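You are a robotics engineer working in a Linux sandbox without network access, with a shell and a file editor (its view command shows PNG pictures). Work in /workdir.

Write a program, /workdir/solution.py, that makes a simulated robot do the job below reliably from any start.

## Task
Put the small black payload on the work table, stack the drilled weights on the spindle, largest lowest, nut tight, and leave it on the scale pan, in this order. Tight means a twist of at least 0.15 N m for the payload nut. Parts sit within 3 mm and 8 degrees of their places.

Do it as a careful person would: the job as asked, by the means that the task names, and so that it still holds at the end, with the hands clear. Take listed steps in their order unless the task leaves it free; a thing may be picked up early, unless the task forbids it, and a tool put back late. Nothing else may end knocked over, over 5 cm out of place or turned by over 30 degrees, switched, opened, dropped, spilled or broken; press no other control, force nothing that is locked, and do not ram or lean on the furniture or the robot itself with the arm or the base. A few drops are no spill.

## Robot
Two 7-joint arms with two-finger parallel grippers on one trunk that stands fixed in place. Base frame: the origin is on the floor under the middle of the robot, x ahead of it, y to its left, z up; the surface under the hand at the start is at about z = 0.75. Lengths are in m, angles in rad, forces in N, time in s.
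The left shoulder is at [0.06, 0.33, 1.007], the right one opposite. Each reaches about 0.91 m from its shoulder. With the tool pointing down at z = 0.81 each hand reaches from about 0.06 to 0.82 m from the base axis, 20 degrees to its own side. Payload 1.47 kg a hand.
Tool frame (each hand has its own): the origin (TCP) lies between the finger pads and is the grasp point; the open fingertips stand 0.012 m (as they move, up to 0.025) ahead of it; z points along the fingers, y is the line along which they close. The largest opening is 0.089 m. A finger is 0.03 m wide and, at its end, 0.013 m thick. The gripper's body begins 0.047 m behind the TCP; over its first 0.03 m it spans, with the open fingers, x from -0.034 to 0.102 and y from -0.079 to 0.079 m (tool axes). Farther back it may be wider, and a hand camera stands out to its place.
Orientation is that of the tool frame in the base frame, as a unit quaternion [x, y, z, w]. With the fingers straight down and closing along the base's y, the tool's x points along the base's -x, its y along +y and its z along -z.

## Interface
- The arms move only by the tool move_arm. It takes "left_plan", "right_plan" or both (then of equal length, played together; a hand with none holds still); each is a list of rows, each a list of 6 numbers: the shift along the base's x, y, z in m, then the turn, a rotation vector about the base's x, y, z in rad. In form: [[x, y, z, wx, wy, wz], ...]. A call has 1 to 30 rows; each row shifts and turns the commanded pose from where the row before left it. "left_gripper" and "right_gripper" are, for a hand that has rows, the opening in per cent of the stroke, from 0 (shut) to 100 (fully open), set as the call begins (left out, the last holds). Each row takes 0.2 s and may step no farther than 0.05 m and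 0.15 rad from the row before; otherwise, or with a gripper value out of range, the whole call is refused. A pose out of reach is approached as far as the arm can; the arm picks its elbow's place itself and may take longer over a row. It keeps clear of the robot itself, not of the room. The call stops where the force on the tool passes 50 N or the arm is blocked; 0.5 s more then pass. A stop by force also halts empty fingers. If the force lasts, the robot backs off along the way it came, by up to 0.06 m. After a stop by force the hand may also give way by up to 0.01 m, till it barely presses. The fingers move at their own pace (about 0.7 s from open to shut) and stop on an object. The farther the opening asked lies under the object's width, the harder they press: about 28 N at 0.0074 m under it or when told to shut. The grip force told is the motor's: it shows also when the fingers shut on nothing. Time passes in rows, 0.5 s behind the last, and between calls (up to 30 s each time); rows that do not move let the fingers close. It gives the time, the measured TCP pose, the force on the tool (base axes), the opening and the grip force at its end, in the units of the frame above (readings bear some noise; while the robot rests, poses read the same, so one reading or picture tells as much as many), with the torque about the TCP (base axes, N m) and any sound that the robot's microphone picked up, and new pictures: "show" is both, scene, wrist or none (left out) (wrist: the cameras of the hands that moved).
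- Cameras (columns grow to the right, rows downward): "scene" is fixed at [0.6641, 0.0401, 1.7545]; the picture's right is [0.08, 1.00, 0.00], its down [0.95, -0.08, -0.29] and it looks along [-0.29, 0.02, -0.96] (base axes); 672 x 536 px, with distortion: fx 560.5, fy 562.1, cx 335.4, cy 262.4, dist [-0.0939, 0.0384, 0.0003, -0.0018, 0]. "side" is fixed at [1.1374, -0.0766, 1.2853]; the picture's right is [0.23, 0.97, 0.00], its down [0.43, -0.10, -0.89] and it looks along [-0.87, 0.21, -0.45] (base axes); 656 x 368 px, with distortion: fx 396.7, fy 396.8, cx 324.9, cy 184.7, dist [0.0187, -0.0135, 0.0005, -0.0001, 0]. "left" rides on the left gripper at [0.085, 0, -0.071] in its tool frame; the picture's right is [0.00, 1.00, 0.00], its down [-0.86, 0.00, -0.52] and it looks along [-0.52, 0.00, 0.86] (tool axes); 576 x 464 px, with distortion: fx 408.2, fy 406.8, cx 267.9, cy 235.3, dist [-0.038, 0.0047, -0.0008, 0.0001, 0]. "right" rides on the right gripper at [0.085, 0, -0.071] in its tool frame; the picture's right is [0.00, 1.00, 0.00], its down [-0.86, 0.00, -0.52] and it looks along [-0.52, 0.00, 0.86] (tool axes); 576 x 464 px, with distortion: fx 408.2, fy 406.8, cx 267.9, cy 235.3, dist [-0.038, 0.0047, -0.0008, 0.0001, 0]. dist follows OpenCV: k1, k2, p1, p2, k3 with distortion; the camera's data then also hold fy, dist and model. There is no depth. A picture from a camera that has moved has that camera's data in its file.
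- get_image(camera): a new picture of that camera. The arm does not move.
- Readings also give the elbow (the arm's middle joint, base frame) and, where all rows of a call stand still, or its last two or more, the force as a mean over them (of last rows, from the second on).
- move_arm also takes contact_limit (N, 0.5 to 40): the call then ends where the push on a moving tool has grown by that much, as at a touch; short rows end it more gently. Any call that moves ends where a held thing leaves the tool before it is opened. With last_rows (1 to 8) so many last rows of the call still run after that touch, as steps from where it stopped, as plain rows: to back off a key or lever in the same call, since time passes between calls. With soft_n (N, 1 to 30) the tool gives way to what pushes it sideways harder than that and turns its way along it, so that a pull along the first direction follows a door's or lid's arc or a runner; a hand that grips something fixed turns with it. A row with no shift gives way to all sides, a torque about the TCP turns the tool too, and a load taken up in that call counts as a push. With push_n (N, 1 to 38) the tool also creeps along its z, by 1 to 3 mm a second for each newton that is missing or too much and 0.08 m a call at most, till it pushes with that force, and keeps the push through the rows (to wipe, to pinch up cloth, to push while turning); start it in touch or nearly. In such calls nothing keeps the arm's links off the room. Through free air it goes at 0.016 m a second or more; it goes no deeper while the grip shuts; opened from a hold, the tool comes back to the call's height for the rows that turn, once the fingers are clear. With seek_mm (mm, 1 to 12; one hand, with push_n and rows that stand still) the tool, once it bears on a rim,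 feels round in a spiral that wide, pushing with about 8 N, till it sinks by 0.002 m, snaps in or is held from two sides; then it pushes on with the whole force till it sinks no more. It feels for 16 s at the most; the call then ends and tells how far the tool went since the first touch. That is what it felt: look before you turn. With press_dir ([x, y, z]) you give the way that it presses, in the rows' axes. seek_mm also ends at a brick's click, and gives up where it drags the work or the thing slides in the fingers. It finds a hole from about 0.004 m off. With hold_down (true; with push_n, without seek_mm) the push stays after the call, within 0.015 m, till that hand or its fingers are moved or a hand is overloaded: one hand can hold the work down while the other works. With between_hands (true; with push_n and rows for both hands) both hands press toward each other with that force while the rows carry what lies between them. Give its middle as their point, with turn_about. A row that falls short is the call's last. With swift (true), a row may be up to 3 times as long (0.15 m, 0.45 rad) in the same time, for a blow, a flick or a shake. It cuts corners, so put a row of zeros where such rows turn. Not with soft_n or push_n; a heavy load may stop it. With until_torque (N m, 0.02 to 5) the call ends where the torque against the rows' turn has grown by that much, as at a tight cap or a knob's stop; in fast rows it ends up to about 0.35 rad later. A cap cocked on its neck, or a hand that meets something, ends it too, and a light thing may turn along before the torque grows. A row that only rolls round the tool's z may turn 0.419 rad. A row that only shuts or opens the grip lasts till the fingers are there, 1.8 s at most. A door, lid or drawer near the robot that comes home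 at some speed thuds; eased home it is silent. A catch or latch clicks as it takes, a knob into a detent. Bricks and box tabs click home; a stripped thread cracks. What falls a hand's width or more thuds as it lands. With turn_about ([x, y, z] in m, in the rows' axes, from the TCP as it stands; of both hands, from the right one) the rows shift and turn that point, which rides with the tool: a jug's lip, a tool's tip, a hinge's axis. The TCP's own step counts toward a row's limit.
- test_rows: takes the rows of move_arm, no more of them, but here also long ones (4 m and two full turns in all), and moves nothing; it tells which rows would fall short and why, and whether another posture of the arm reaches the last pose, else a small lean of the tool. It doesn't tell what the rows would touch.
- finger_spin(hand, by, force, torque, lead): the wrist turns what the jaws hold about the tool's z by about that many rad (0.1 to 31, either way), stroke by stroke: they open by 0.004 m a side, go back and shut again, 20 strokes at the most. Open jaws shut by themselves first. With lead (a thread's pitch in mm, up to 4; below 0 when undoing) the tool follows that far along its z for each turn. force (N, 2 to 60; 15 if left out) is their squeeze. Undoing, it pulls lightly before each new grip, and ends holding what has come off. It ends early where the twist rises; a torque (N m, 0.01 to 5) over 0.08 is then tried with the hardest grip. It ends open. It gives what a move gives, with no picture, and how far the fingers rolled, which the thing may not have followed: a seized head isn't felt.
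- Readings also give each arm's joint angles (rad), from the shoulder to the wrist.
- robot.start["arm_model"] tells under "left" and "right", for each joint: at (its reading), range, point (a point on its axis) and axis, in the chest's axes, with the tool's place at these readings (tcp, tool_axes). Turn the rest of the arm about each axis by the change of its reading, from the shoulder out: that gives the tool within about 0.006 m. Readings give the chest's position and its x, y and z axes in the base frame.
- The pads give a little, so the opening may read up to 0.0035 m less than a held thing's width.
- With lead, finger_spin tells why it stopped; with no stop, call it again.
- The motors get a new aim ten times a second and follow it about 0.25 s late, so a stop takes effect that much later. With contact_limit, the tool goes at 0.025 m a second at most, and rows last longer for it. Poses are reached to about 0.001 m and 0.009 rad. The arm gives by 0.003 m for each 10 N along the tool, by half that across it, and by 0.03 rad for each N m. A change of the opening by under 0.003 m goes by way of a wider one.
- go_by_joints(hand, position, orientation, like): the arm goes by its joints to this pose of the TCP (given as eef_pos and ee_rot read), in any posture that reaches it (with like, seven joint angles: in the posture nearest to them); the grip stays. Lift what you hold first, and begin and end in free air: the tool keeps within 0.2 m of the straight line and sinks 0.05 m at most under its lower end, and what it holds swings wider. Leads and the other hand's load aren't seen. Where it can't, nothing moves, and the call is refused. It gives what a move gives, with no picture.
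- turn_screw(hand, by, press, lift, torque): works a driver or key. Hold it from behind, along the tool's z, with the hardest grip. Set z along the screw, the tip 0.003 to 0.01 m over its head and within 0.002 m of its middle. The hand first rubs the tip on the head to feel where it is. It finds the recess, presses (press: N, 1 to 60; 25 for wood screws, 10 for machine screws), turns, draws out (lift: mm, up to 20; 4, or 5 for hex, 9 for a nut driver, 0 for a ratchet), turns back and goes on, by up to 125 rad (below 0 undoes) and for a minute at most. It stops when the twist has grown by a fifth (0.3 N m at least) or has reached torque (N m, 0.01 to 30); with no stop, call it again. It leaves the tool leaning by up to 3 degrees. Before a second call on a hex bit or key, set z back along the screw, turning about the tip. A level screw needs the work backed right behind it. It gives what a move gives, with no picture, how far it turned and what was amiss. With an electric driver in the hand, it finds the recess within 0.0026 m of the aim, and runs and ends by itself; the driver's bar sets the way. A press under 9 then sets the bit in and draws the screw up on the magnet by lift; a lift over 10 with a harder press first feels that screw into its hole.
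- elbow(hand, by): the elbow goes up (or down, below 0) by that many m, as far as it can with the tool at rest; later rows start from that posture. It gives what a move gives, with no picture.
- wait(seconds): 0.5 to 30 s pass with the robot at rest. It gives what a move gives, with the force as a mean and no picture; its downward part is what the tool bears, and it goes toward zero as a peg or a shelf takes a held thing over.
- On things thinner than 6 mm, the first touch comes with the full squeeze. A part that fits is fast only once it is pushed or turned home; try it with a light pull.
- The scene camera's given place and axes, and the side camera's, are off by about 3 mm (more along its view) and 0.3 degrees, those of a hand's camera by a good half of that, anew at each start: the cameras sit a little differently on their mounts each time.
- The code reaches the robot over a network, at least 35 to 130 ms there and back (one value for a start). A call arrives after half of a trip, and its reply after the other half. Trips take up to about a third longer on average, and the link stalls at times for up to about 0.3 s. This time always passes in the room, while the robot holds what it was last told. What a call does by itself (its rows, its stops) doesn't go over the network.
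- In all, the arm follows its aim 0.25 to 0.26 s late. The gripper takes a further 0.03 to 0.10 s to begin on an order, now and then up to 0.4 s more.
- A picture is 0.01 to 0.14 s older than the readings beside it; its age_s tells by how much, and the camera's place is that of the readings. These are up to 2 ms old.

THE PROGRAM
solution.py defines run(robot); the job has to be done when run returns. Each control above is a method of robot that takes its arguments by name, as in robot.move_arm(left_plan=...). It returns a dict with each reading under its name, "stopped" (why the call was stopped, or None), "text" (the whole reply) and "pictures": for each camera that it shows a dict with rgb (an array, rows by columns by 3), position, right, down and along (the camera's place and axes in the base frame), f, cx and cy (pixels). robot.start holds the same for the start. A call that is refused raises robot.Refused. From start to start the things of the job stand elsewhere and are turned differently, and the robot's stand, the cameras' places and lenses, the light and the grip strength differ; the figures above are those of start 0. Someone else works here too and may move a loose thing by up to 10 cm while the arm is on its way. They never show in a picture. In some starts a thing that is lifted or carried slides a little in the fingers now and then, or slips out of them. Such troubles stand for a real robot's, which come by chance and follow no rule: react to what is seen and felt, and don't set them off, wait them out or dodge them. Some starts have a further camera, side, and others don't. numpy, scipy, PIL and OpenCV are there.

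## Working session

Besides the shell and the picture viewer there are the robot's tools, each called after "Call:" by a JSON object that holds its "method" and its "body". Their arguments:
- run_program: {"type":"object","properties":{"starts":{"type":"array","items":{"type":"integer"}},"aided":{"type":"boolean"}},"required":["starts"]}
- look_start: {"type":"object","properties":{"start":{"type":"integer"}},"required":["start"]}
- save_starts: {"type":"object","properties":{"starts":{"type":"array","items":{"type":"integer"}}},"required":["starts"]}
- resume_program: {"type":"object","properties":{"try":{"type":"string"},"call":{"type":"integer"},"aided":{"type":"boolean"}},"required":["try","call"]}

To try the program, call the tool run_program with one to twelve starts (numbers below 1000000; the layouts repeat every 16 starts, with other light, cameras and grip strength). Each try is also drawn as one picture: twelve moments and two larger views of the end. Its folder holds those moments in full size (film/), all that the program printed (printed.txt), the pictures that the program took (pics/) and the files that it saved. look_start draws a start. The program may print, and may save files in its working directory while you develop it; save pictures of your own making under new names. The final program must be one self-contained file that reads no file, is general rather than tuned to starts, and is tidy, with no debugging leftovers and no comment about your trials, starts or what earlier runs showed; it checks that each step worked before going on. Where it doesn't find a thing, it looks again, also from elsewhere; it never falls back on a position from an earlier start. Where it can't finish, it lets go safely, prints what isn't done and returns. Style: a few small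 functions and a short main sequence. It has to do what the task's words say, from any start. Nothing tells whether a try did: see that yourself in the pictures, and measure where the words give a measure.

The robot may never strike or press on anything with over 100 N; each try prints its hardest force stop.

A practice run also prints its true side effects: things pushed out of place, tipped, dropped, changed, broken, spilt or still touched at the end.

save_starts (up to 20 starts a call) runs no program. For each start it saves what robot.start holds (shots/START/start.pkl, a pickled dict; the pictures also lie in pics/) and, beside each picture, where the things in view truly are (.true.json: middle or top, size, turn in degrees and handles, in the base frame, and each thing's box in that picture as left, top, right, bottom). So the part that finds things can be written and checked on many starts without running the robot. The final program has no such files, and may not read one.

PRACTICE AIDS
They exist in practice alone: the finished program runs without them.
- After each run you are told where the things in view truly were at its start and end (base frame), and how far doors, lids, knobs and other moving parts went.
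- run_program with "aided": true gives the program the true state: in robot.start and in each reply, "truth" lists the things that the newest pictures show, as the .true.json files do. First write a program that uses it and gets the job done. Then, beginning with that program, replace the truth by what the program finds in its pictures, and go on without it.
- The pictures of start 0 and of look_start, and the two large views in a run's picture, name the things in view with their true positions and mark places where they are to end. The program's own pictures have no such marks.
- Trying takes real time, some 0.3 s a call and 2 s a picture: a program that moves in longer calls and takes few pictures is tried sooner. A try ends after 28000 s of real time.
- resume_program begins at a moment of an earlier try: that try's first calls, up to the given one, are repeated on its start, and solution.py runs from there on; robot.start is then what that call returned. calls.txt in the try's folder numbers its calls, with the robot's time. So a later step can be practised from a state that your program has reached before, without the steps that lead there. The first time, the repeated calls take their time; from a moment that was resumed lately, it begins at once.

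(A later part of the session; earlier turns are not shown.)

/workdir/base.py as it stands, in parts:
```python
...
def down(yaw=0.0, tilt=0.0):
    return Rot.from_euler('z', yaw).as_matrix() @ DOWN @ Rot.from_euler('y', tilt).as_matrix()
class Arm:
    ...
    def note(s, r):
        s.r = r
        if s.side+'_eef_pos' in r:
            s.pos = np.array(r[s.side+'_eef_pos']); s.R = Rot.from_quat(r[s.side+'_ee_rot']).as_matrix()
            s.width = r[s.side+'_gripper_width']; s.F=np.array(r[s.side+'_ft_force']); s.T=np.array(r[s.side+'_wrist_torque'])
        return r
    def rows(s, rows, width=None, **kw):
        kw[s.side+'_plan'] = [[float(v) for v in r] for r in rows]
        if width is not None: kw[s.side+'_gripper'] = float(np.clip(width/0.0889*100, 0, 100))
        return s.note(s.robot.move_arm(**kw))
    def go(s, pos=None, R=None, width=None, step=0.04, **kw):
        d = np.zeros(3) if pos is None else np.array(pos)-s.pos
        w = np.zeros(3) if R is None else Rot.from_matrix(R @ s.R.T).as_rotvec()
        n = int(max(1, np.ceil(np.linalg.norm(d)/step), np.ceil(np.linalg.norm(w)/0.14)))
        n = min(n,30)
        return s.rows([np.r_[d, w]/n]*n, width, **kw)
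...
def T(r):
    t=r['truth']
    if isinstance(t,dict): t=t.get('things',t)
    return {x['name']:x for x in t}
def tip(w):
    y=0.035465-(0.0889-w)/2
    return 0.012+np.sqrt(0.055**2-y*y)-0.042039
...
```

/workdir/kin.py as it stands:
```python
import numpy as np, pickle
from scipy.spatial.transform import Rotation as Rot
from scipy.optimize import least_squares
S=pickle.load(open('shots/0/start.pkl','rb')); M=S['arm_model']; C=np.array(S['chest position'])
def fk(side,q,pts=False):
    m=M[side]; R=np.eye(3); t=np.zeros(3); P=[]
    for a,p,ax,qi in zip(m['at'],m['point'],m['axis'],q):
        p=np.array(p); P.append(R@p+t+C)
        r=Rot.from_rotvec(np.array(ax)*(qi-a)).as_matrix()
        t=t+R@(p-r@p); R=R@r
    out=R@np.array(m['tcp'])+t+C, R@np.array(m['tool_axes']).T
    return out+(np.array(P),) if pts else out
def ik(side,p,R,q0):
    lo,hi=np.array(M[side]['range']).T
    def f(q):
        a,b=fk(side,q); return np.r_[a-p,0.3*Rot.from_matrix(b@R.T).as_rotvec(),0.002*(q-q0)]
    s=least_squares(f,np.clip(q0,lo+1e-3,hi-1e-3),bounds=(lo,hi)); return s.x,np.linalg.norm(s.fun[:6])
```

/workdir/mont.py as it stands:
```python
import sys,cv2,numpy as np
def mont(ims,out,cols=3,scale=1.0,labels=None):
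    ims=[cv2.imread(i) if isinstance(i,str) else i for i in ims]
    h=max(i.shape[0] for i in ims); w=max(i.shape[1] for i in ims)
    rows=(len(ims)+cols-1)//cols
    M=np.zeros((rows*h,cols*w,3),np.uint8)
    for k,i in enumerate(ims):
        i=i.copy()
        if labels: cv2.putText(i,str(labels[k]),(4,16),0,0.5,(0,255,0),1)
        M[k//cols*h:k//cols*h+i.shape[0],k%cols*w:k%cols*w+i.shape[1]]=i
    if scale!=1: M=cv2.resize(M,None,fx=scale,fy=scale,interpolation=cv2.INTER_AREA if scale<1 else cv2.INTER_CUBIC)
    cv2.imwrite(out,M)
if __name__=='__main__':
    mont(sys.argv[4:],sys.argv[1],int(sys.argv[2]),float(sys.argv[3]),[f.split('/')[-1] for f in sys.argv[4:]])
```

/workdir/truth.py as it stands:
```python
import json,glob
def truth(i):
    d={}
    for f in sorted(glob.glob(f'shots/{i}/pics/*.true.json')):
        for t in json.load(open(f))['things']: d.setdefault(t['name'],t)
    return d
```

```bash
cd /workdir && python3 -c "
import pickle,numpy as np
from kin import fk
np.set_printoptions(precision=2,suppress=True,linewidth=200)
for s in (1,13,5):
    d=pickle.load(open(f'runs/012_start{s}/log.pkl','rb'))
    print('start',s)
    for e in d['log']:
        R=np.array(e['R']); q=np.array(e['q'])
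        P=fk('left',q,True)[2]
        print(e['tag'][:10].ljust(10),np.array(e['pos']),'yaw',round(np.degrees(np.arctan2(-R[0,1],R[1,1]))),q,'elb',P[3])
"; cat runs/012_start1/solution.py | sed -n '/def run/,$p'
```

```text
start 1
s0         [0.34 0.18 1.16] yaw 0 [ 0.43 -0.43  0.03  1.89  0.04  1.74 -2.68] elb [-0.01  0.36  1.3 ]
scene      [0.34 0.18 1.16] yaw 0 [ 0.43 -0.43  0.03  1.89  0.04  1.74 -2.68] elb [-0.01  0.36  1.3 ]
s1         [0.27 0.   1.15] yaw 0 [ 0.57 -0.13  0.27  1.63  0.23  1.81 -2.27] elb [0.06 0.31 1.3 ]
s2         [0.45 0.   1.08] yaw 180 [-0.44 -0.47  1.09  2.08  0.1   0.85  0.65] elb [-0.02  0.24  1.28]
s3         [ 0.66 -0.03  1.05] yaw -180 [-1.97 -0.73  2.19  1.16  0.43  1.14  0.36] elb [0.19 0.15 1.2 ]
s4         [0.7  0.25 1.08] yaw -180 [-2.26 -0.47  2.15  1.43  0.44  1.1  -0.12] elb [0.19 0.24 1.26]
small blac [0.66 0.18 1.  ] yaw 180 [-2.35 -0.69  2.25  1.2   0.52  1.48 -0.03] elb [0.24 0.21 1.21]
large dril [ 0.42 -0.03  0.96] yaw 0 [-1.89 -0.16  2.65  1.89  0.08  1.11 -2.41] elb [0.11 0.25 1.29]
medium dri [ 0.51 -0.04  0.96] yaw -180 [-1.74 -0.57  2.19  1.52  0.47  1.29  0.4 ] elb [0.13 0.16 1.24]
small dril [ 0.67 -0.11  0.96] yaw 180 [-2.34 -1.13  2.55  0.45  0.39  1.41  0.56] elb [0.28 0.15 1.09]
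payload nu [ 0.61 -0.09  0.96] yaw -180 [-1.89 -0.74  2.33  1.33  0.35  0.98  0.51] elb [0.17 0.13 1.2 ]
payload sp [0.41 0.11 0.96] yaw 0 [-1.97  0.2   2.56  2.24 -0.12  1.08 -2.49] elb [0.08 0.35 1.3 ]
cal0       [0.41 0.11 0.95] yaw 0 [-1.96  0.18  2.54  2.25 -0.12  1.05 -2.49] elb [0.08 0.35 1.3 ]
cal1       [0.42 0.11 0.95] yaw 90 [-2.01  0.18  2.59  2.26 -0.11  1.04 -0.93] elb [0.08 0.35 1.3 ]
cal2       [0.41 0.11 0.95] yaw -180 [-2.    0.18  2.58  2.25 -0.11  1.05  0.65] elb [0.08 0.35 1.3 ]
cal3       [0.42 0.11 0.95] yaw -90 [-2.    0.18  2.58  2.25 -0.11  1.05  2.22] elb [0.08 0.35 1.3 ]
start 13
s0         [0.27 0.27 1.17] yaw 0 [ 0.57 -0.59 -0.22  1.93 -0.02  2.03 -2.75] elb [-0.03  0.4   1.28]
scene      [0.27 0.27 1.17] yaw 0 [ 0.57 -0.59 -0.22  1.93 -0.02  2.03 -2.75] elb [-0.03  0.4   1.28]
s1         [ 0.27 -0.    1.15] yaw 0 [ 0.72 -0.12  0.13  1.62  0.22  1.8  -2.25] elb [0.07 0.31 1.3 ]
s2         [0.45 0.   1.08] yaw -179 [-0.27 -0.36  0.98  2.08 -0.07  0.87  0.79] elb [-0.    0.27  1.29]
s3         [ 0.66 -0.03  1.05] yaw 179 [ 0.06  0.72  0.94  1.15 -0.88  1.28  0.94] elb [0.27 0.27 1.21]
s4         [0.7  0.25 1.08] yaw -180 [-0.66  0.55  1.12  1.4  -0.65  1.18  0.48] elb [0.22 0.4  1.25]
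small blac [0.59 0.26 1.  ] yaw 180 [-0.86  0.46  1.22  1.67 -0.45  1.33  0.43] elb [0.19 0.41 1.26]
large dril [0.59 0.02 0.96] yaw 180 [-0.13  0.75  1.03  1.32 -0.64  1.41  0.86] elb [0.28 0.31 1.2 ]
medium dri [ 0.32 -0.03  0.96] yaw 0 [-0.49  0.95  1.84  2.07 -0.91  1.48 -1.5 ] elb [0.29 0.39 1.19]
small dril [ 0.72 -0.04  0.96] yaw -180 [ 0.29  1.05  0.79  0.72 -0.91  1.3   0.81] elb [0.31 0.22 1.12]
payload nu [0.75 0.14 0.96] yaw -180 [-0.26  0.84  0.93  1.24 -0.89  1.09  0.71] elb [0.3  0.35 1.18]
payload sp [0.46 0.01 0.96] yaw 0 [-0.5   0.94  1.66  1.81 -0.94  1.5  -1.83] elb [0.29 0.4  1.18]
cal0       [0.46 0.   0.95] yaw 0 [-0.48  0.94  1.63  1.8  -0.94  1.49 -1.84] elb [0.29 0.39 1.18]
cal1       [0.46 0.   0.95] yaw 90 [-0.48  0.67  1.45  1.83 -0.7   1.3  -0.4 ] elb [0.25 0.37 1.23]
cal2       [0.46 0.   0.95] yaw 180 [-0.36  0.4   1.19  1.87 -0.41  1.16  0.97] elb [0.2  0.33 1.27]
cal3       [0.46 0.   0.95] yaw -90 [-0.13  0.26  0.89  1.88 -0.23  1.11  2.41] elb [0.17 0.3  1.28]
start 5
s0         [0.27 0.27 1.17] yaw 0 [-0.85 -0.78  0.55  1.92  0.3   2.14  2.79] elb [-0.03  0.18  1.25]
scene      [0.27 0.27 1.17] yaw 0 [-0.85 -0.78  0.55  1.92  0.3   2.14  2.79] elb [-0.03  0.18  1.25]
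s1         [0.27 0.   1.15] yaw 0 [-1.43 -1.26  0.7   1.46  1.19  2.69  3.06] elb [0.05 0.06 1.13]
s2         [0.27 0.   1.15] yaw 0 [-1.42 -1.26  0.7   1.46  1.19  2.69  3.06] elb [0.05 0.06 1.13]
s3         [0.27 0.   1.15] yaw 0 [-1.42 -1.26  0.7   1.46  1.19  2.69  3.06] elb [0.05 0.06 1.13]
s4         [0.27 0.   1.15] yaw 0 [-1.43 -1.26  0.7   1.46  1.19  2.69  3.06] elb [0.05 0.06 1.13]
small blac [0.49 0.32 1.  ] yaw 0 [-1.91 -1.41  1.03  1.97  1.18  1.99  2.28] elb [0.2  0.08 1.08]
large dril [0.4  0.09 0.96] yaw 0 [-1.35 -1.69  0.96  2.12  1.33  2.15  2.78] elb [0.04 0.03 1.  ]
medium dri [0.41 0.09 0.96] yaw 19 [-1.65 -1.96  0.72  2.07  1.56  2.48  3.06] elb [0.12 0.05 0.93]
small dril [0.3  0.08 0.96] yaw 0 [-1.35 -2.01  0.68  2.28  1.33  2.52  2.74] elb [0.03 0.05 0.92]
payload nu [0.34 0.09 0.96] yaw 21 [-1.5  -2.01  0.67  2.22  1.41  2.55  3.06] elb [0.07 0.05 0.92]
payload sp [0.27 0.24 0.96] yaw 2 [-1.38 -1.94  0.68  2.6   0.94  2.33  2.27] elb [0.04 0.04 0.94]
cal0       [0.27 0.24 0.96] yaw 2 [-1.38 -1.94  0.68  2.6   0.94  2.33  2.27] elb [0.04 0.04 0.94]
cal1       [0.26 0.24 0.96] yaw 53 [-1.46 -2.01  0.65  2.61  0.93  2.4   3.06] elb [0.06 0.05 0.92]
cal2       [0.26 0.24 0.96] yaw 52 [-1.46 -2.01  0.65  2.61  0.93  2.4   3.06] elb [0.06 0.05 0.92]
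cal3       [0.26 0.24 0.95] yaw 16 [-1.36 -1.95  0.69  2.64  0.93  2.31  2.48] elb [0.03 0.04 0.94]
def run(robot):
    t=T(robot.start); log=[]
    L=Arm(robot,'left'); R=Arm(robot,'right'); st={'yaw':0.0}
    def go(p,yaw,tilt=0,tag=None,cam='left'):
        while abs(yaw-st['yaw'])>2.2:
            st['yaw']+=np.sign(yaw-st['yaw'])*1.6; L.go((L.pos+p)/2,down(st['yaw'],tilt))
        L.go(p,down(yaw,tilt)); st['yaw']=yaw
        if tag: snap(tag,'left')
    def snap(tag,cam):
        robot.wait(seconds=0.5)
        r=robot.get_image(camera=cam); log.append(dict(tag=tag,pic=r['pictures'][cam],truth=T(r),pos=L.pos.copy(),R=L.R.copy(),q=L.r['left_joint angles']))
    R.go([0.22,-0.36,1.2])
    go([0.27,0.27,1.17],0,0.26,'s0'); snap('scene','scene')
    go([0.27,0.0,1.15],0,0.26,'s1')
    go([0.45,0.0,1.08],np.pi,0.54,'s2')
    go([0.66,-0.03,1.05],np.pi,0.4,'s3')
    go([0.70,0.25,1.08],np.pi,0.35,'s4')
    for n in ['small black payload','large drilled weight','medium drilled weight','small drilled weight','payload nut','payload spindle']:
        c=t[n]['centre']; far=np.hypot(c[0]-0.06,c[1]-0.33)>0.66
        go([c[0],c[1],1.0 if 'black' in n else 0.96],np.pi if c[0]>0.5 else 0,0.35 if far else 0,n)
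    c=t['payload spindle']['centre']
    for k in range(4):
        go([c[0],c[1],0.95],k*np.pi/2,0,'cal%d'%k)
    L.rows([[0]*6],width=0); print('grip',L.r['left_grip_force']); R.rows([[0]*6],width=0); print('grip',R.r['right_grip_force'])
    pickle.dump(dict(log=log,t0=t,start={k:v for k,v in robot.start.items()}),open('log.pkl','wb'))
```

```bash
cd /workdir
ls runs/004_start0/pics runs/005_start0/pics runs/002_start0/pics | grep -v json | tr '\n' ' '
```

```text
runs/002_start0/pics: 000_left.png 000_right.png 000_scene.png 000_side.png 004_left.png 010_left.png 016_left.png 023_left.png 029_left.png 035_left.png 039_left.png  runs/004_start0/pics: 000_left.png 000_right.png 000_scene.png 000_side.png 012_left.png 014_left.png 015_left.png 027_left.png 033_left.png 034_left.png 035_left.png 046_left.png 048_left.png 049_left.png 051_left.png 052_left.png 053_left.png 065_left.png 067_left.png 068_left.png 079_left.png 088_left.png 089_left.png 090_left.png 092_left.png 093_left.png 105_left.png 106_left.png 107_left.png 118_left.png 120_left.png 121_left.png 122_left.png 123_left.png 125_left.png 134_left.png 135_left.png 136_left.png 147_left.png 152_left.png 153_left.png  runs/005_start0/pics: 000_left.png 000_right.png 000_scene.png 000_side.png 005_left.png 014_left.png 016_left.png 018_left.png 030_left.png 035_left.png 038_left.png 040_left.png 041_left.png 052_left.png 054_left.png 055_left.png 057_left.png 058_left.png 059_left.png 063_left.png 069_left.png 071_left.png 072_left.png 082_left.png 090_left.png 091_left.png 093_left.png 094_left.png 095_left.png 099_left.png 108_left.png 111_left.png 112_left.png 122_left.png 131_left.png 132_left.png 134_left.png 135_left.png 136_left.png 140_left.png 149_left.png 151_left.png 152_left.png 158_left.png 167_left.png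 168_left.png 
```

```bash
cd /workdir && python3 -c "
from mont import mont
import cv2
fs=['030','035','038','040','069','071','072','082','108','111','112','122','149','151','152','158']
ims=[cv2.imread(f'runs/005_start0/pics/{f}_left.png')[100:440,110:430] for f in fs]
mont(ims,'viz/a.png',4,1.25,fs)
"
```

```text
(no output)
```

View /workdir/viz/a.png

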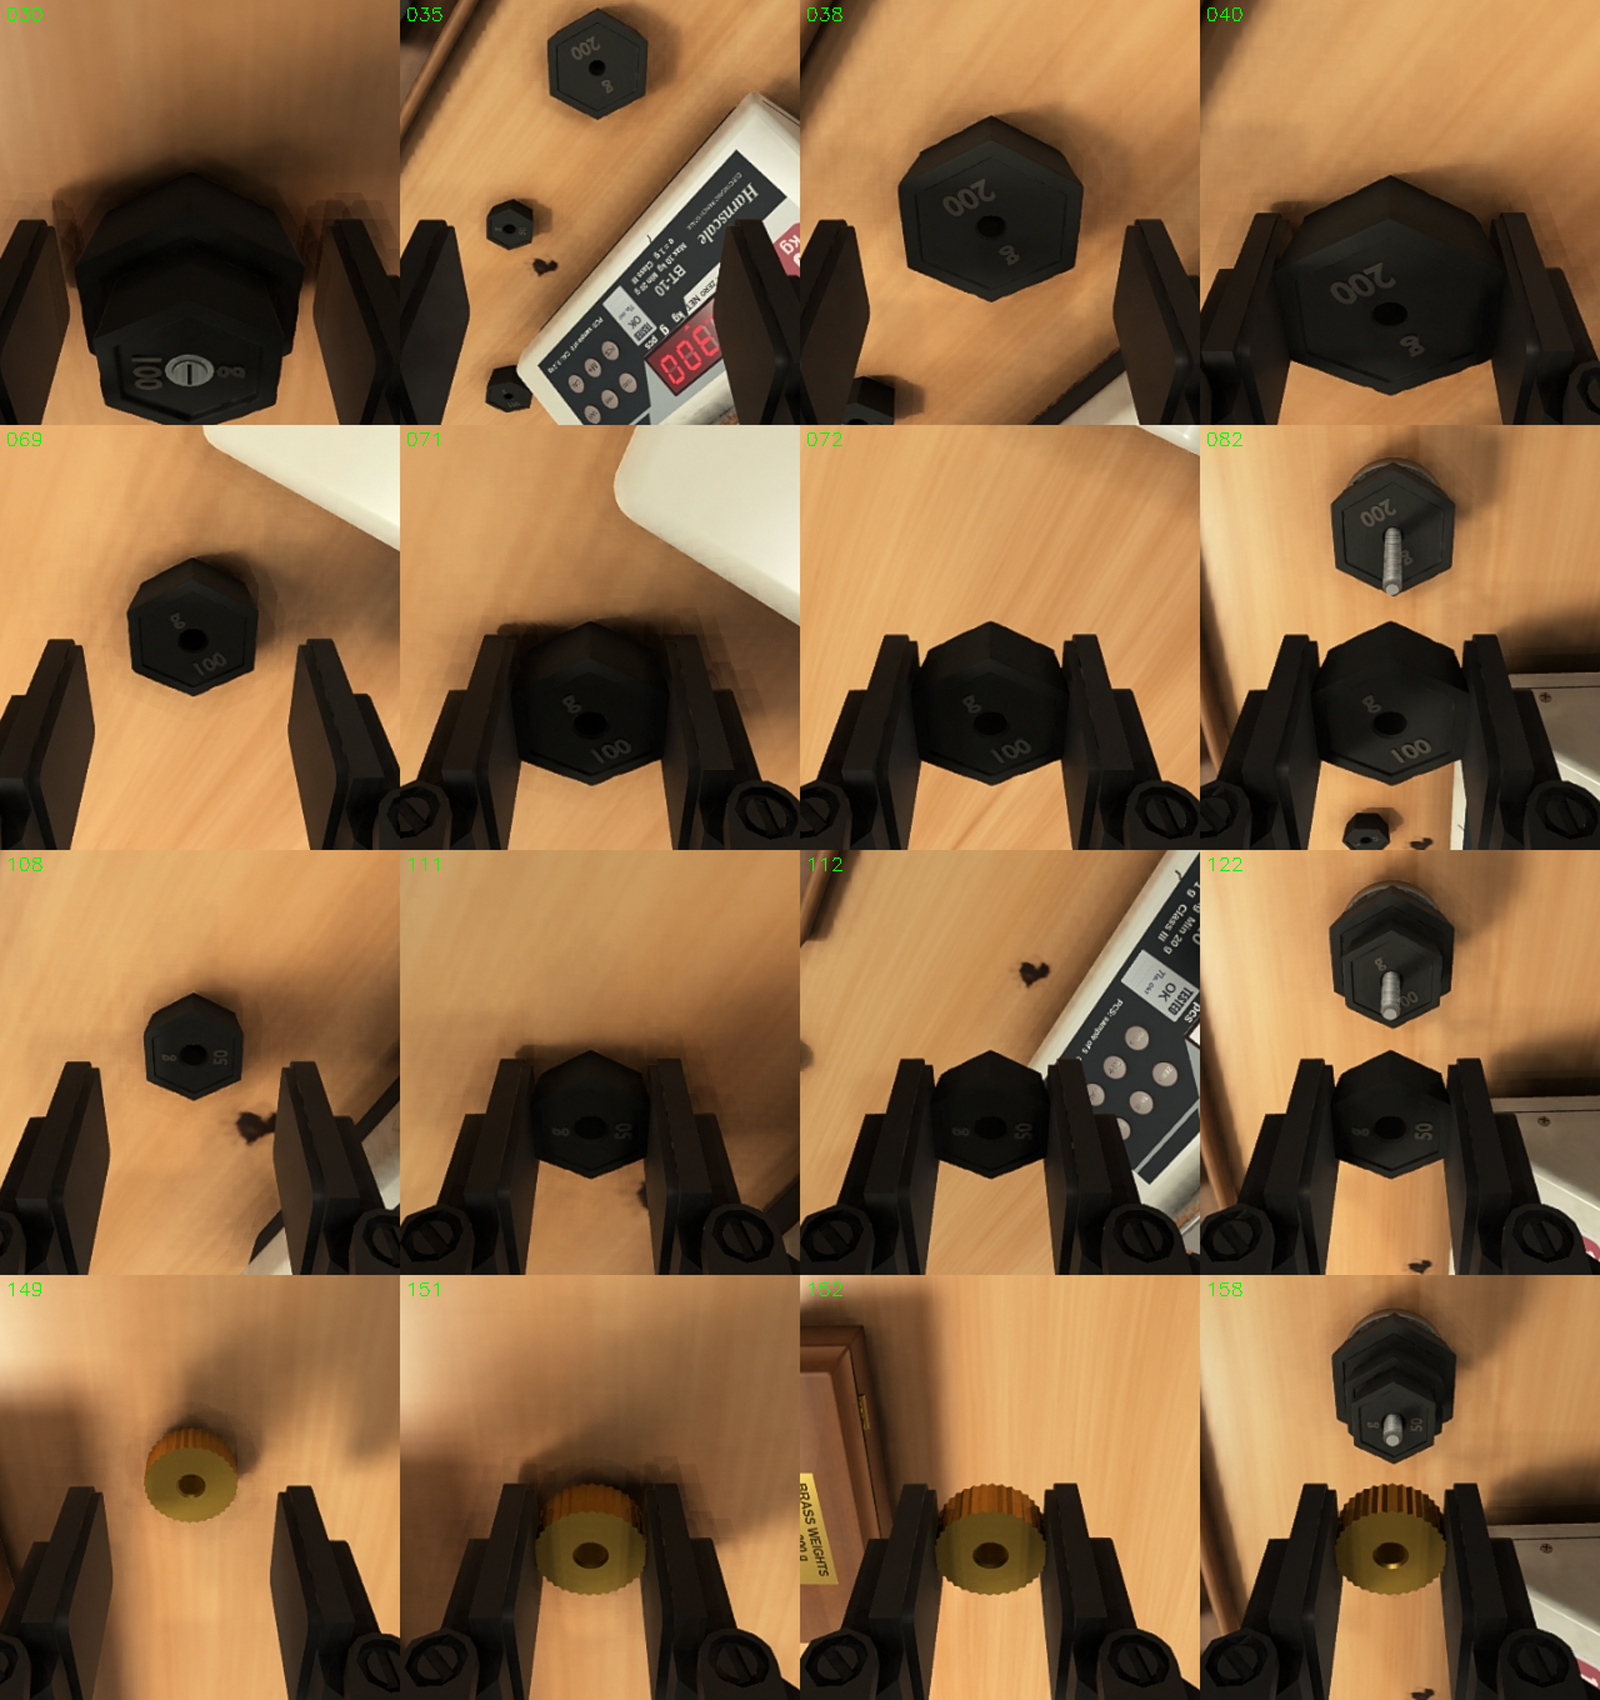

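```bash
cd /workdir && cat > data.py <<'E'
import pickle,numpy as np,cv2
from truth import truth
def project(pic,P):
    P=np.asarray(P,float); d=P-np.array(pic['position'])
    z=d@np.array(pic['along']); x=d@np.array(pic['right'])/z; y=d@np.array(pic['down'])/z
    k1,k2,p1,p2,k3=pic['dist']; r2=x*x+y*y; g=1+r2*(k1+r2*(k2+r2*k3))
    u=x*g+2*p1*x*y+p2*(r2+2*x*x); v=y*g+p1*(r2+2*y*y)+2*p2*x*y
    return np.stack([pic['f']*u+pic['cx'],pic['fy']*v+pic['cy']],-1)
def crop(pic,c,z,half=0.04,res=0.001):
    g=np.arange(-half,half,res)+res/2; X,Y=np.meshgrid(c[0]+g,c[1]+g,indexing='ij')
    uv=project(pic,np.stack([X,Y,np.full_like(X,z)],-1)).astype(np.float32)
    return cv2.remap(pic['rgb'],uv[...,0],uv[...,1],cv2.INTER_LINEAR)
def inview(pic,p,m=10):
    u,v=project(pic,p); h,w=pic['rgb'].shape[:2]; return m<u<w-m and m<v<h-m and (np.array(p)-pic['position'])@np.array(pic['along'])>0
def surveys():
    for s in (1,3,8,9,13):
        yield s,pickle.load(open(f'runs/012_start{s}/log.pkl','rb'))
def shots():
    for i in range(16): yield i,pickle.load(open(f'shots/{i}/start.pkl','rb')),truth(i)
E
python3 -c "
from data import *
from mont import mont
for name,z,out in (('payload nut',.764,'a'),('payload spindle',.759,'b')):
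    ims=[];lab=[]
    for s,d in surveys():
        for e in d['log']:
            if name in e['truth'] and e['tag'] not in('cal1','cal3'):
                c=e['truth'][name]['centre']
                if inview(e['pic'],c): ims.append(crop(e['pic'],c,z)[...,::-1]); lab.append(f'{s}{e[\"tag\"][:3]}')
    for i,S,t in shots():
        for k in ('scene','left','right'):
            if name in t and inview(S['pictures'][k],t[name]['centre']) and k=='scene': ims.append(crop(S['pictures'][k],t[name]['centre'],z)[...,::-1]); lab.append(f'{i}{k[:2]}')
    print(len(ims)); mont(ims,f'viz/{out}.png',14,1.3,lab)
mont(['viz/a.png','viz/b.png'],'viz/c.png',1,1)
"
```

```text
63
67
```

View /workdir/viz/c.png

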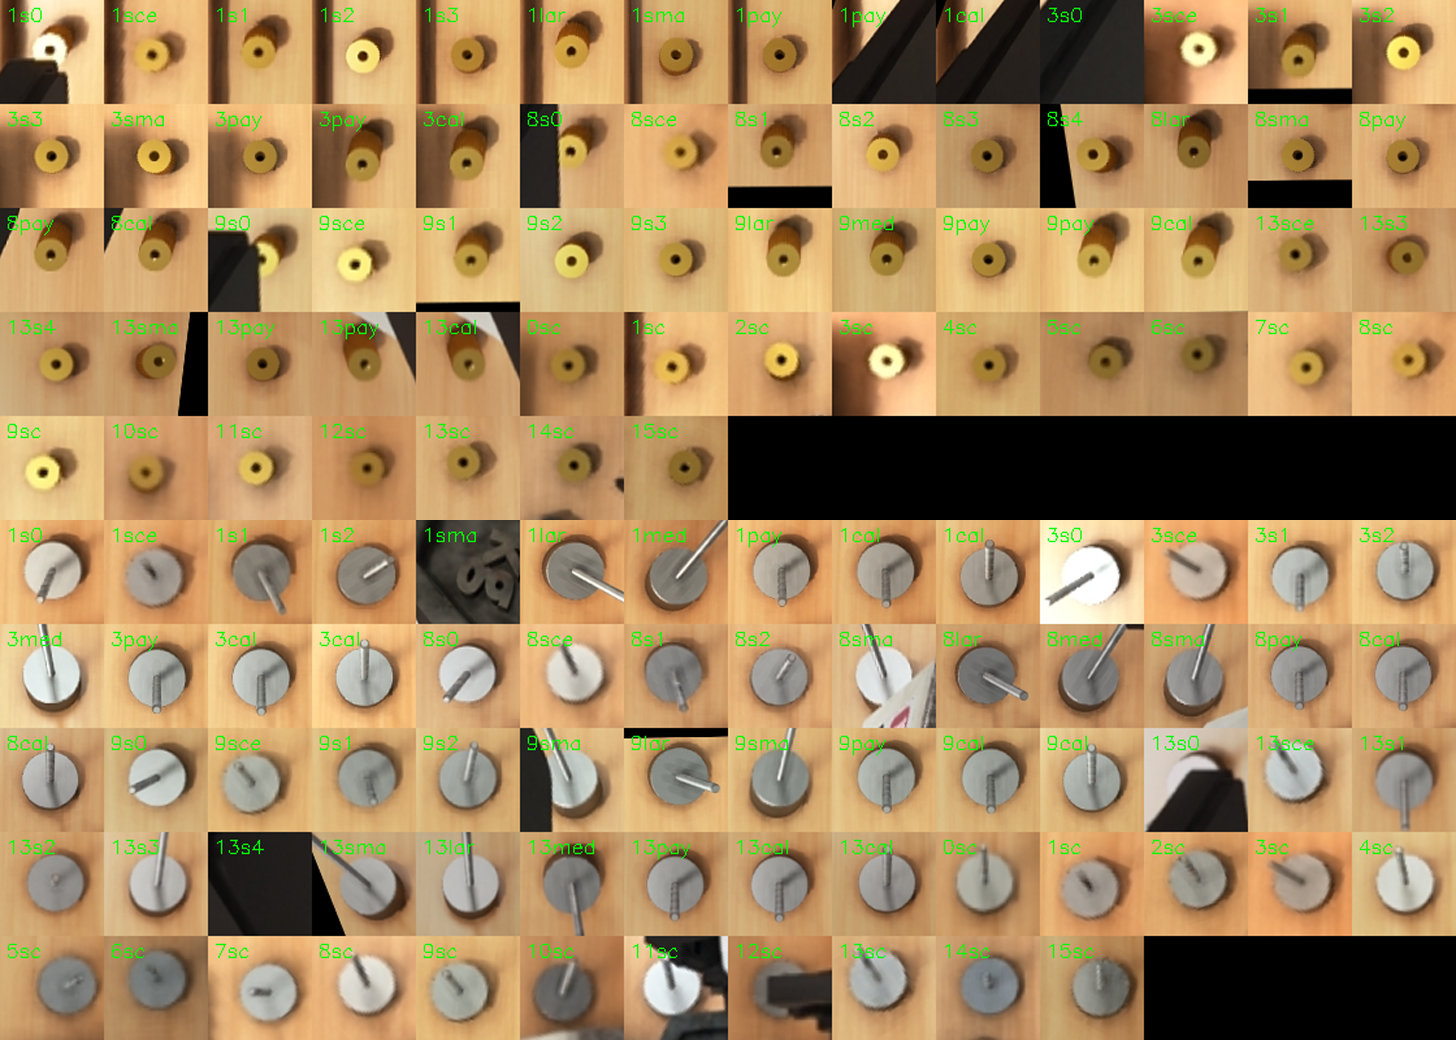

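```bash
cd /workdir && python3 -c "
from kin import *
from base import down
np.set_printoptions(precision=3,suppress=True,linewidth=200)
def like(side,p,yaw):
    s=1 if side=='left' else -1
    az=np.arctan2(p[1]-0.33*s,p[0]-0.06); psi=(yaw-az)%(2*np.pi)
    return np.array([-s*az,0.1,0,1.7,0,1.4,s*(psi-np.pi)])
for side,p,yaw,tilt in [('left',[.68,.1,1.33],np.pi-.35,1.2),('left',[.62,.13,1.25],np.pi-.35,0.8),('left',[.66,.11,1.38],np.pi-.35,1.4),('left',[.54,.173,1.0],np.pi,0),('left',[.45,.03,1.0],np.pi,0),('left',[.4,.1,.9],np.pi,0),('right',[.35,-.45,1.2],np.pi-.4,0.3),('right',[.26,.25,.95],np.pi,0),('right',[.45,.02,.92],-np.pi/2,np.pi/2)]:
    q,e=ik(side,np.array(p),down(yaw,tilt),like(side,p,yaw)); P=fk(side,q,True)[2]
    print(side,p,q,round(e,4),'elb',P[3],'wr',P[4],'bulge',round(P[3][1]+.11*np.cos(q[0]+q[2]),3))
"
cat > exp1.py <<'E'
def like(side,p,yaw):
    s=1 if side=='left' else -1
    az=np.arctan2(p[1]-0.33*s,p[0]-0.06); psi=(yaw-az)%(2*np.pi)
    return [float(v) for v in [-s*az,0.1,0,1.7,0,1.4,s*(psi-np.pi)]]
def jgo(A,p,yaw,tilt=0,say=True):
    t0=A.robot.wait(seconds=0.5)['time'] if say else 0
    try:
        A.note(A.robot.go_by_joints(hand=A.side,position=[float(v) for v in p],orientation=[float(v) for v in Rot.from_matrix(down(yaw,tilt)).as_quat()],like=like(A.side,p,yaw)))
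    except A.robot.Refused as e:
        print('refused',A.side,p,e); return
    if say: print(A.side[0],'dt',round(A.r['time']-t0,1),'err',((A.pos-p)*1000).round(1),np.round(A.r[A.side+'_joint angles'],1),A.r['stopped'],[k for k in A.r if 'leant' in k])
def run(robot):
    L=Arm(robot,'left'); R=Arm(robot,'right'); log=[]
    jgo(R,[.35,-.45,1.2],np.pi-.4,0.3,False)
    jgo(L,[.66,.11,1.38],np.pi-.35,1.4)
    t=T(robot.get_image(camera='scene')); t={**T(robot.start),**t}
    for name,w,h in (('large drilled weight',.046,.021),('medium drilled weight',.034,.017),('small drilled weight',.0272,.013)):
        c=np.array(t[name]['centre'])
        if np.hypot(c[0]-.06,c[1]+.33)>0.68 or c[1]>0.1: continue
        for it in range(2):
            c=np.array(t[name]['centre']); a=np.radians(t[name]['yaw'])
            yaw=min((a+k*np.pi/3 for k in range(6)),key=lambda y:-np.cos(y-np.pi/2))
            if it==0: jgo(R,[c[0],c[1],1.0],yaw,0,False)
            R.go([c[0],c[1],0.87],down(yaw),width=w+.014,show='wrist'); t.update(T(R.r))
        c=np.array(t[name]['centre'])
        R.go([c[0],c[1],0.753+tip(w)],down(yaw)); R.rows([[0]*6],width=0,show='wrist')
        def rel(tag):
            o=T(R.r).get(name)
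            if o is None: print(name[:3],tag,'gone',R.width,R.r['stopped']); return None
            log.append((name,tag,R.r.get('pictures'),R.pos,R.R,o))
            return np.r_[R.R.T@(np.array(o['centre'])-R.pos)*1000,o['tilt'],R.width*1000]
        r0=rel('g'); print(name[:3],'grip',r0.round(1),R.r['right_grip_force'],R.r['stopped'])
        for k in range(8):
            p=np.array([c[0]-0.04*(k%2),c[1]-0.03*(k%2),0.84])
            R.go(p,down(yaw),show='wrist'); st=R.r['stopped']; r=rel(k)
            if r is None: break
            if np.abs(r-r0).max()>1.1 or st: print('  ',k,R.r['time'],(r-r0).round(1),st); r0=r
            if R.width<0.01: break
        R.go([c[0],c[1],0.758+tip(w)],down(yaw)); R.go([c[0],c[1],0.75+tip(w)],contact_limit=4); R.rows([[0]*6],width=w+.014); R.go([c[0],c[1],1.0])
    pickle.dump(log,open('log.pkl','wb'))
E
cat base.py exp1.py > solution.py
```

```text
left [0.68, 0.1, 1.33] [ 0.356  0.012 -0.     1.641 -0.017  0.289  0.018] 0.0 elb [0.113 0.311 1.3  ] wr [0.439 0.19  1.349] bulge 0.414
left [0.62, 0.13, 1.25] [ 0.343 -0.113 -0.002  1.725  0.009  0.73  -0.013] 0.0 elb [0.078 0.324 1.304] wr [0.404 0.208 1.367] bulge 0.427
left [0.66, 0.11, 1.38] [ 0.349 -0.061  0.001  1.728 -0.009  0.075  0.009] 0.0 elb [0.092 0.318 1.303] wr [0.42  0.198 1.347] bulge 0.421
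left [0.54, 0.173, 1.0] [ 0.316  0.098 -0.     1.829 -0.     1.215  0.316] 0.0 elb [0.137 0.305 1.294] wr [0.468 0.197 1.247] bulge 0.409
left [0.45, 0.03, 1.0] [ 0.656  0.054  0.     1.882 -0.     1.205  0.656] 0.0 elb [0.114 0.288 1.297] wr [0.39  0.076 1.247] bulge 0.375
left [0.4, 0.1, 0.9] [ 0.595 -0.109 -0.     2.366 -0.     0.884  0.595] 0.0 elb [0.077 0.319 1.304] wr [0.337 0.143 1.147] bulge 0.41
right [0.35, -0.45, 1.2] [-0.393 -0.704  0.001  2.06  -0.002  1.486  0.008] 0.0 elb [-0.078 -0.273  1.264] wr [ 0.216 -0.394  1.413] bulge -0.171
right [0.26, 0.25, 0.95] [ 1.239  0.509 -0.     1.4   -0.     1.232  1.239] 0.0 elb [ 0.122 -0.152  1.237] wr [0.235 0.178 1.197] bulge -0.116
right [0.45, 0.02, 0.92] [ 0.385  0.362 -0.108  2.329  1.842  1.482 -2.696] 0.0001 elb [ 0.204 -0.278  1.263] wr [ 0.417 -0.227  0.989] bulge -0.172
```

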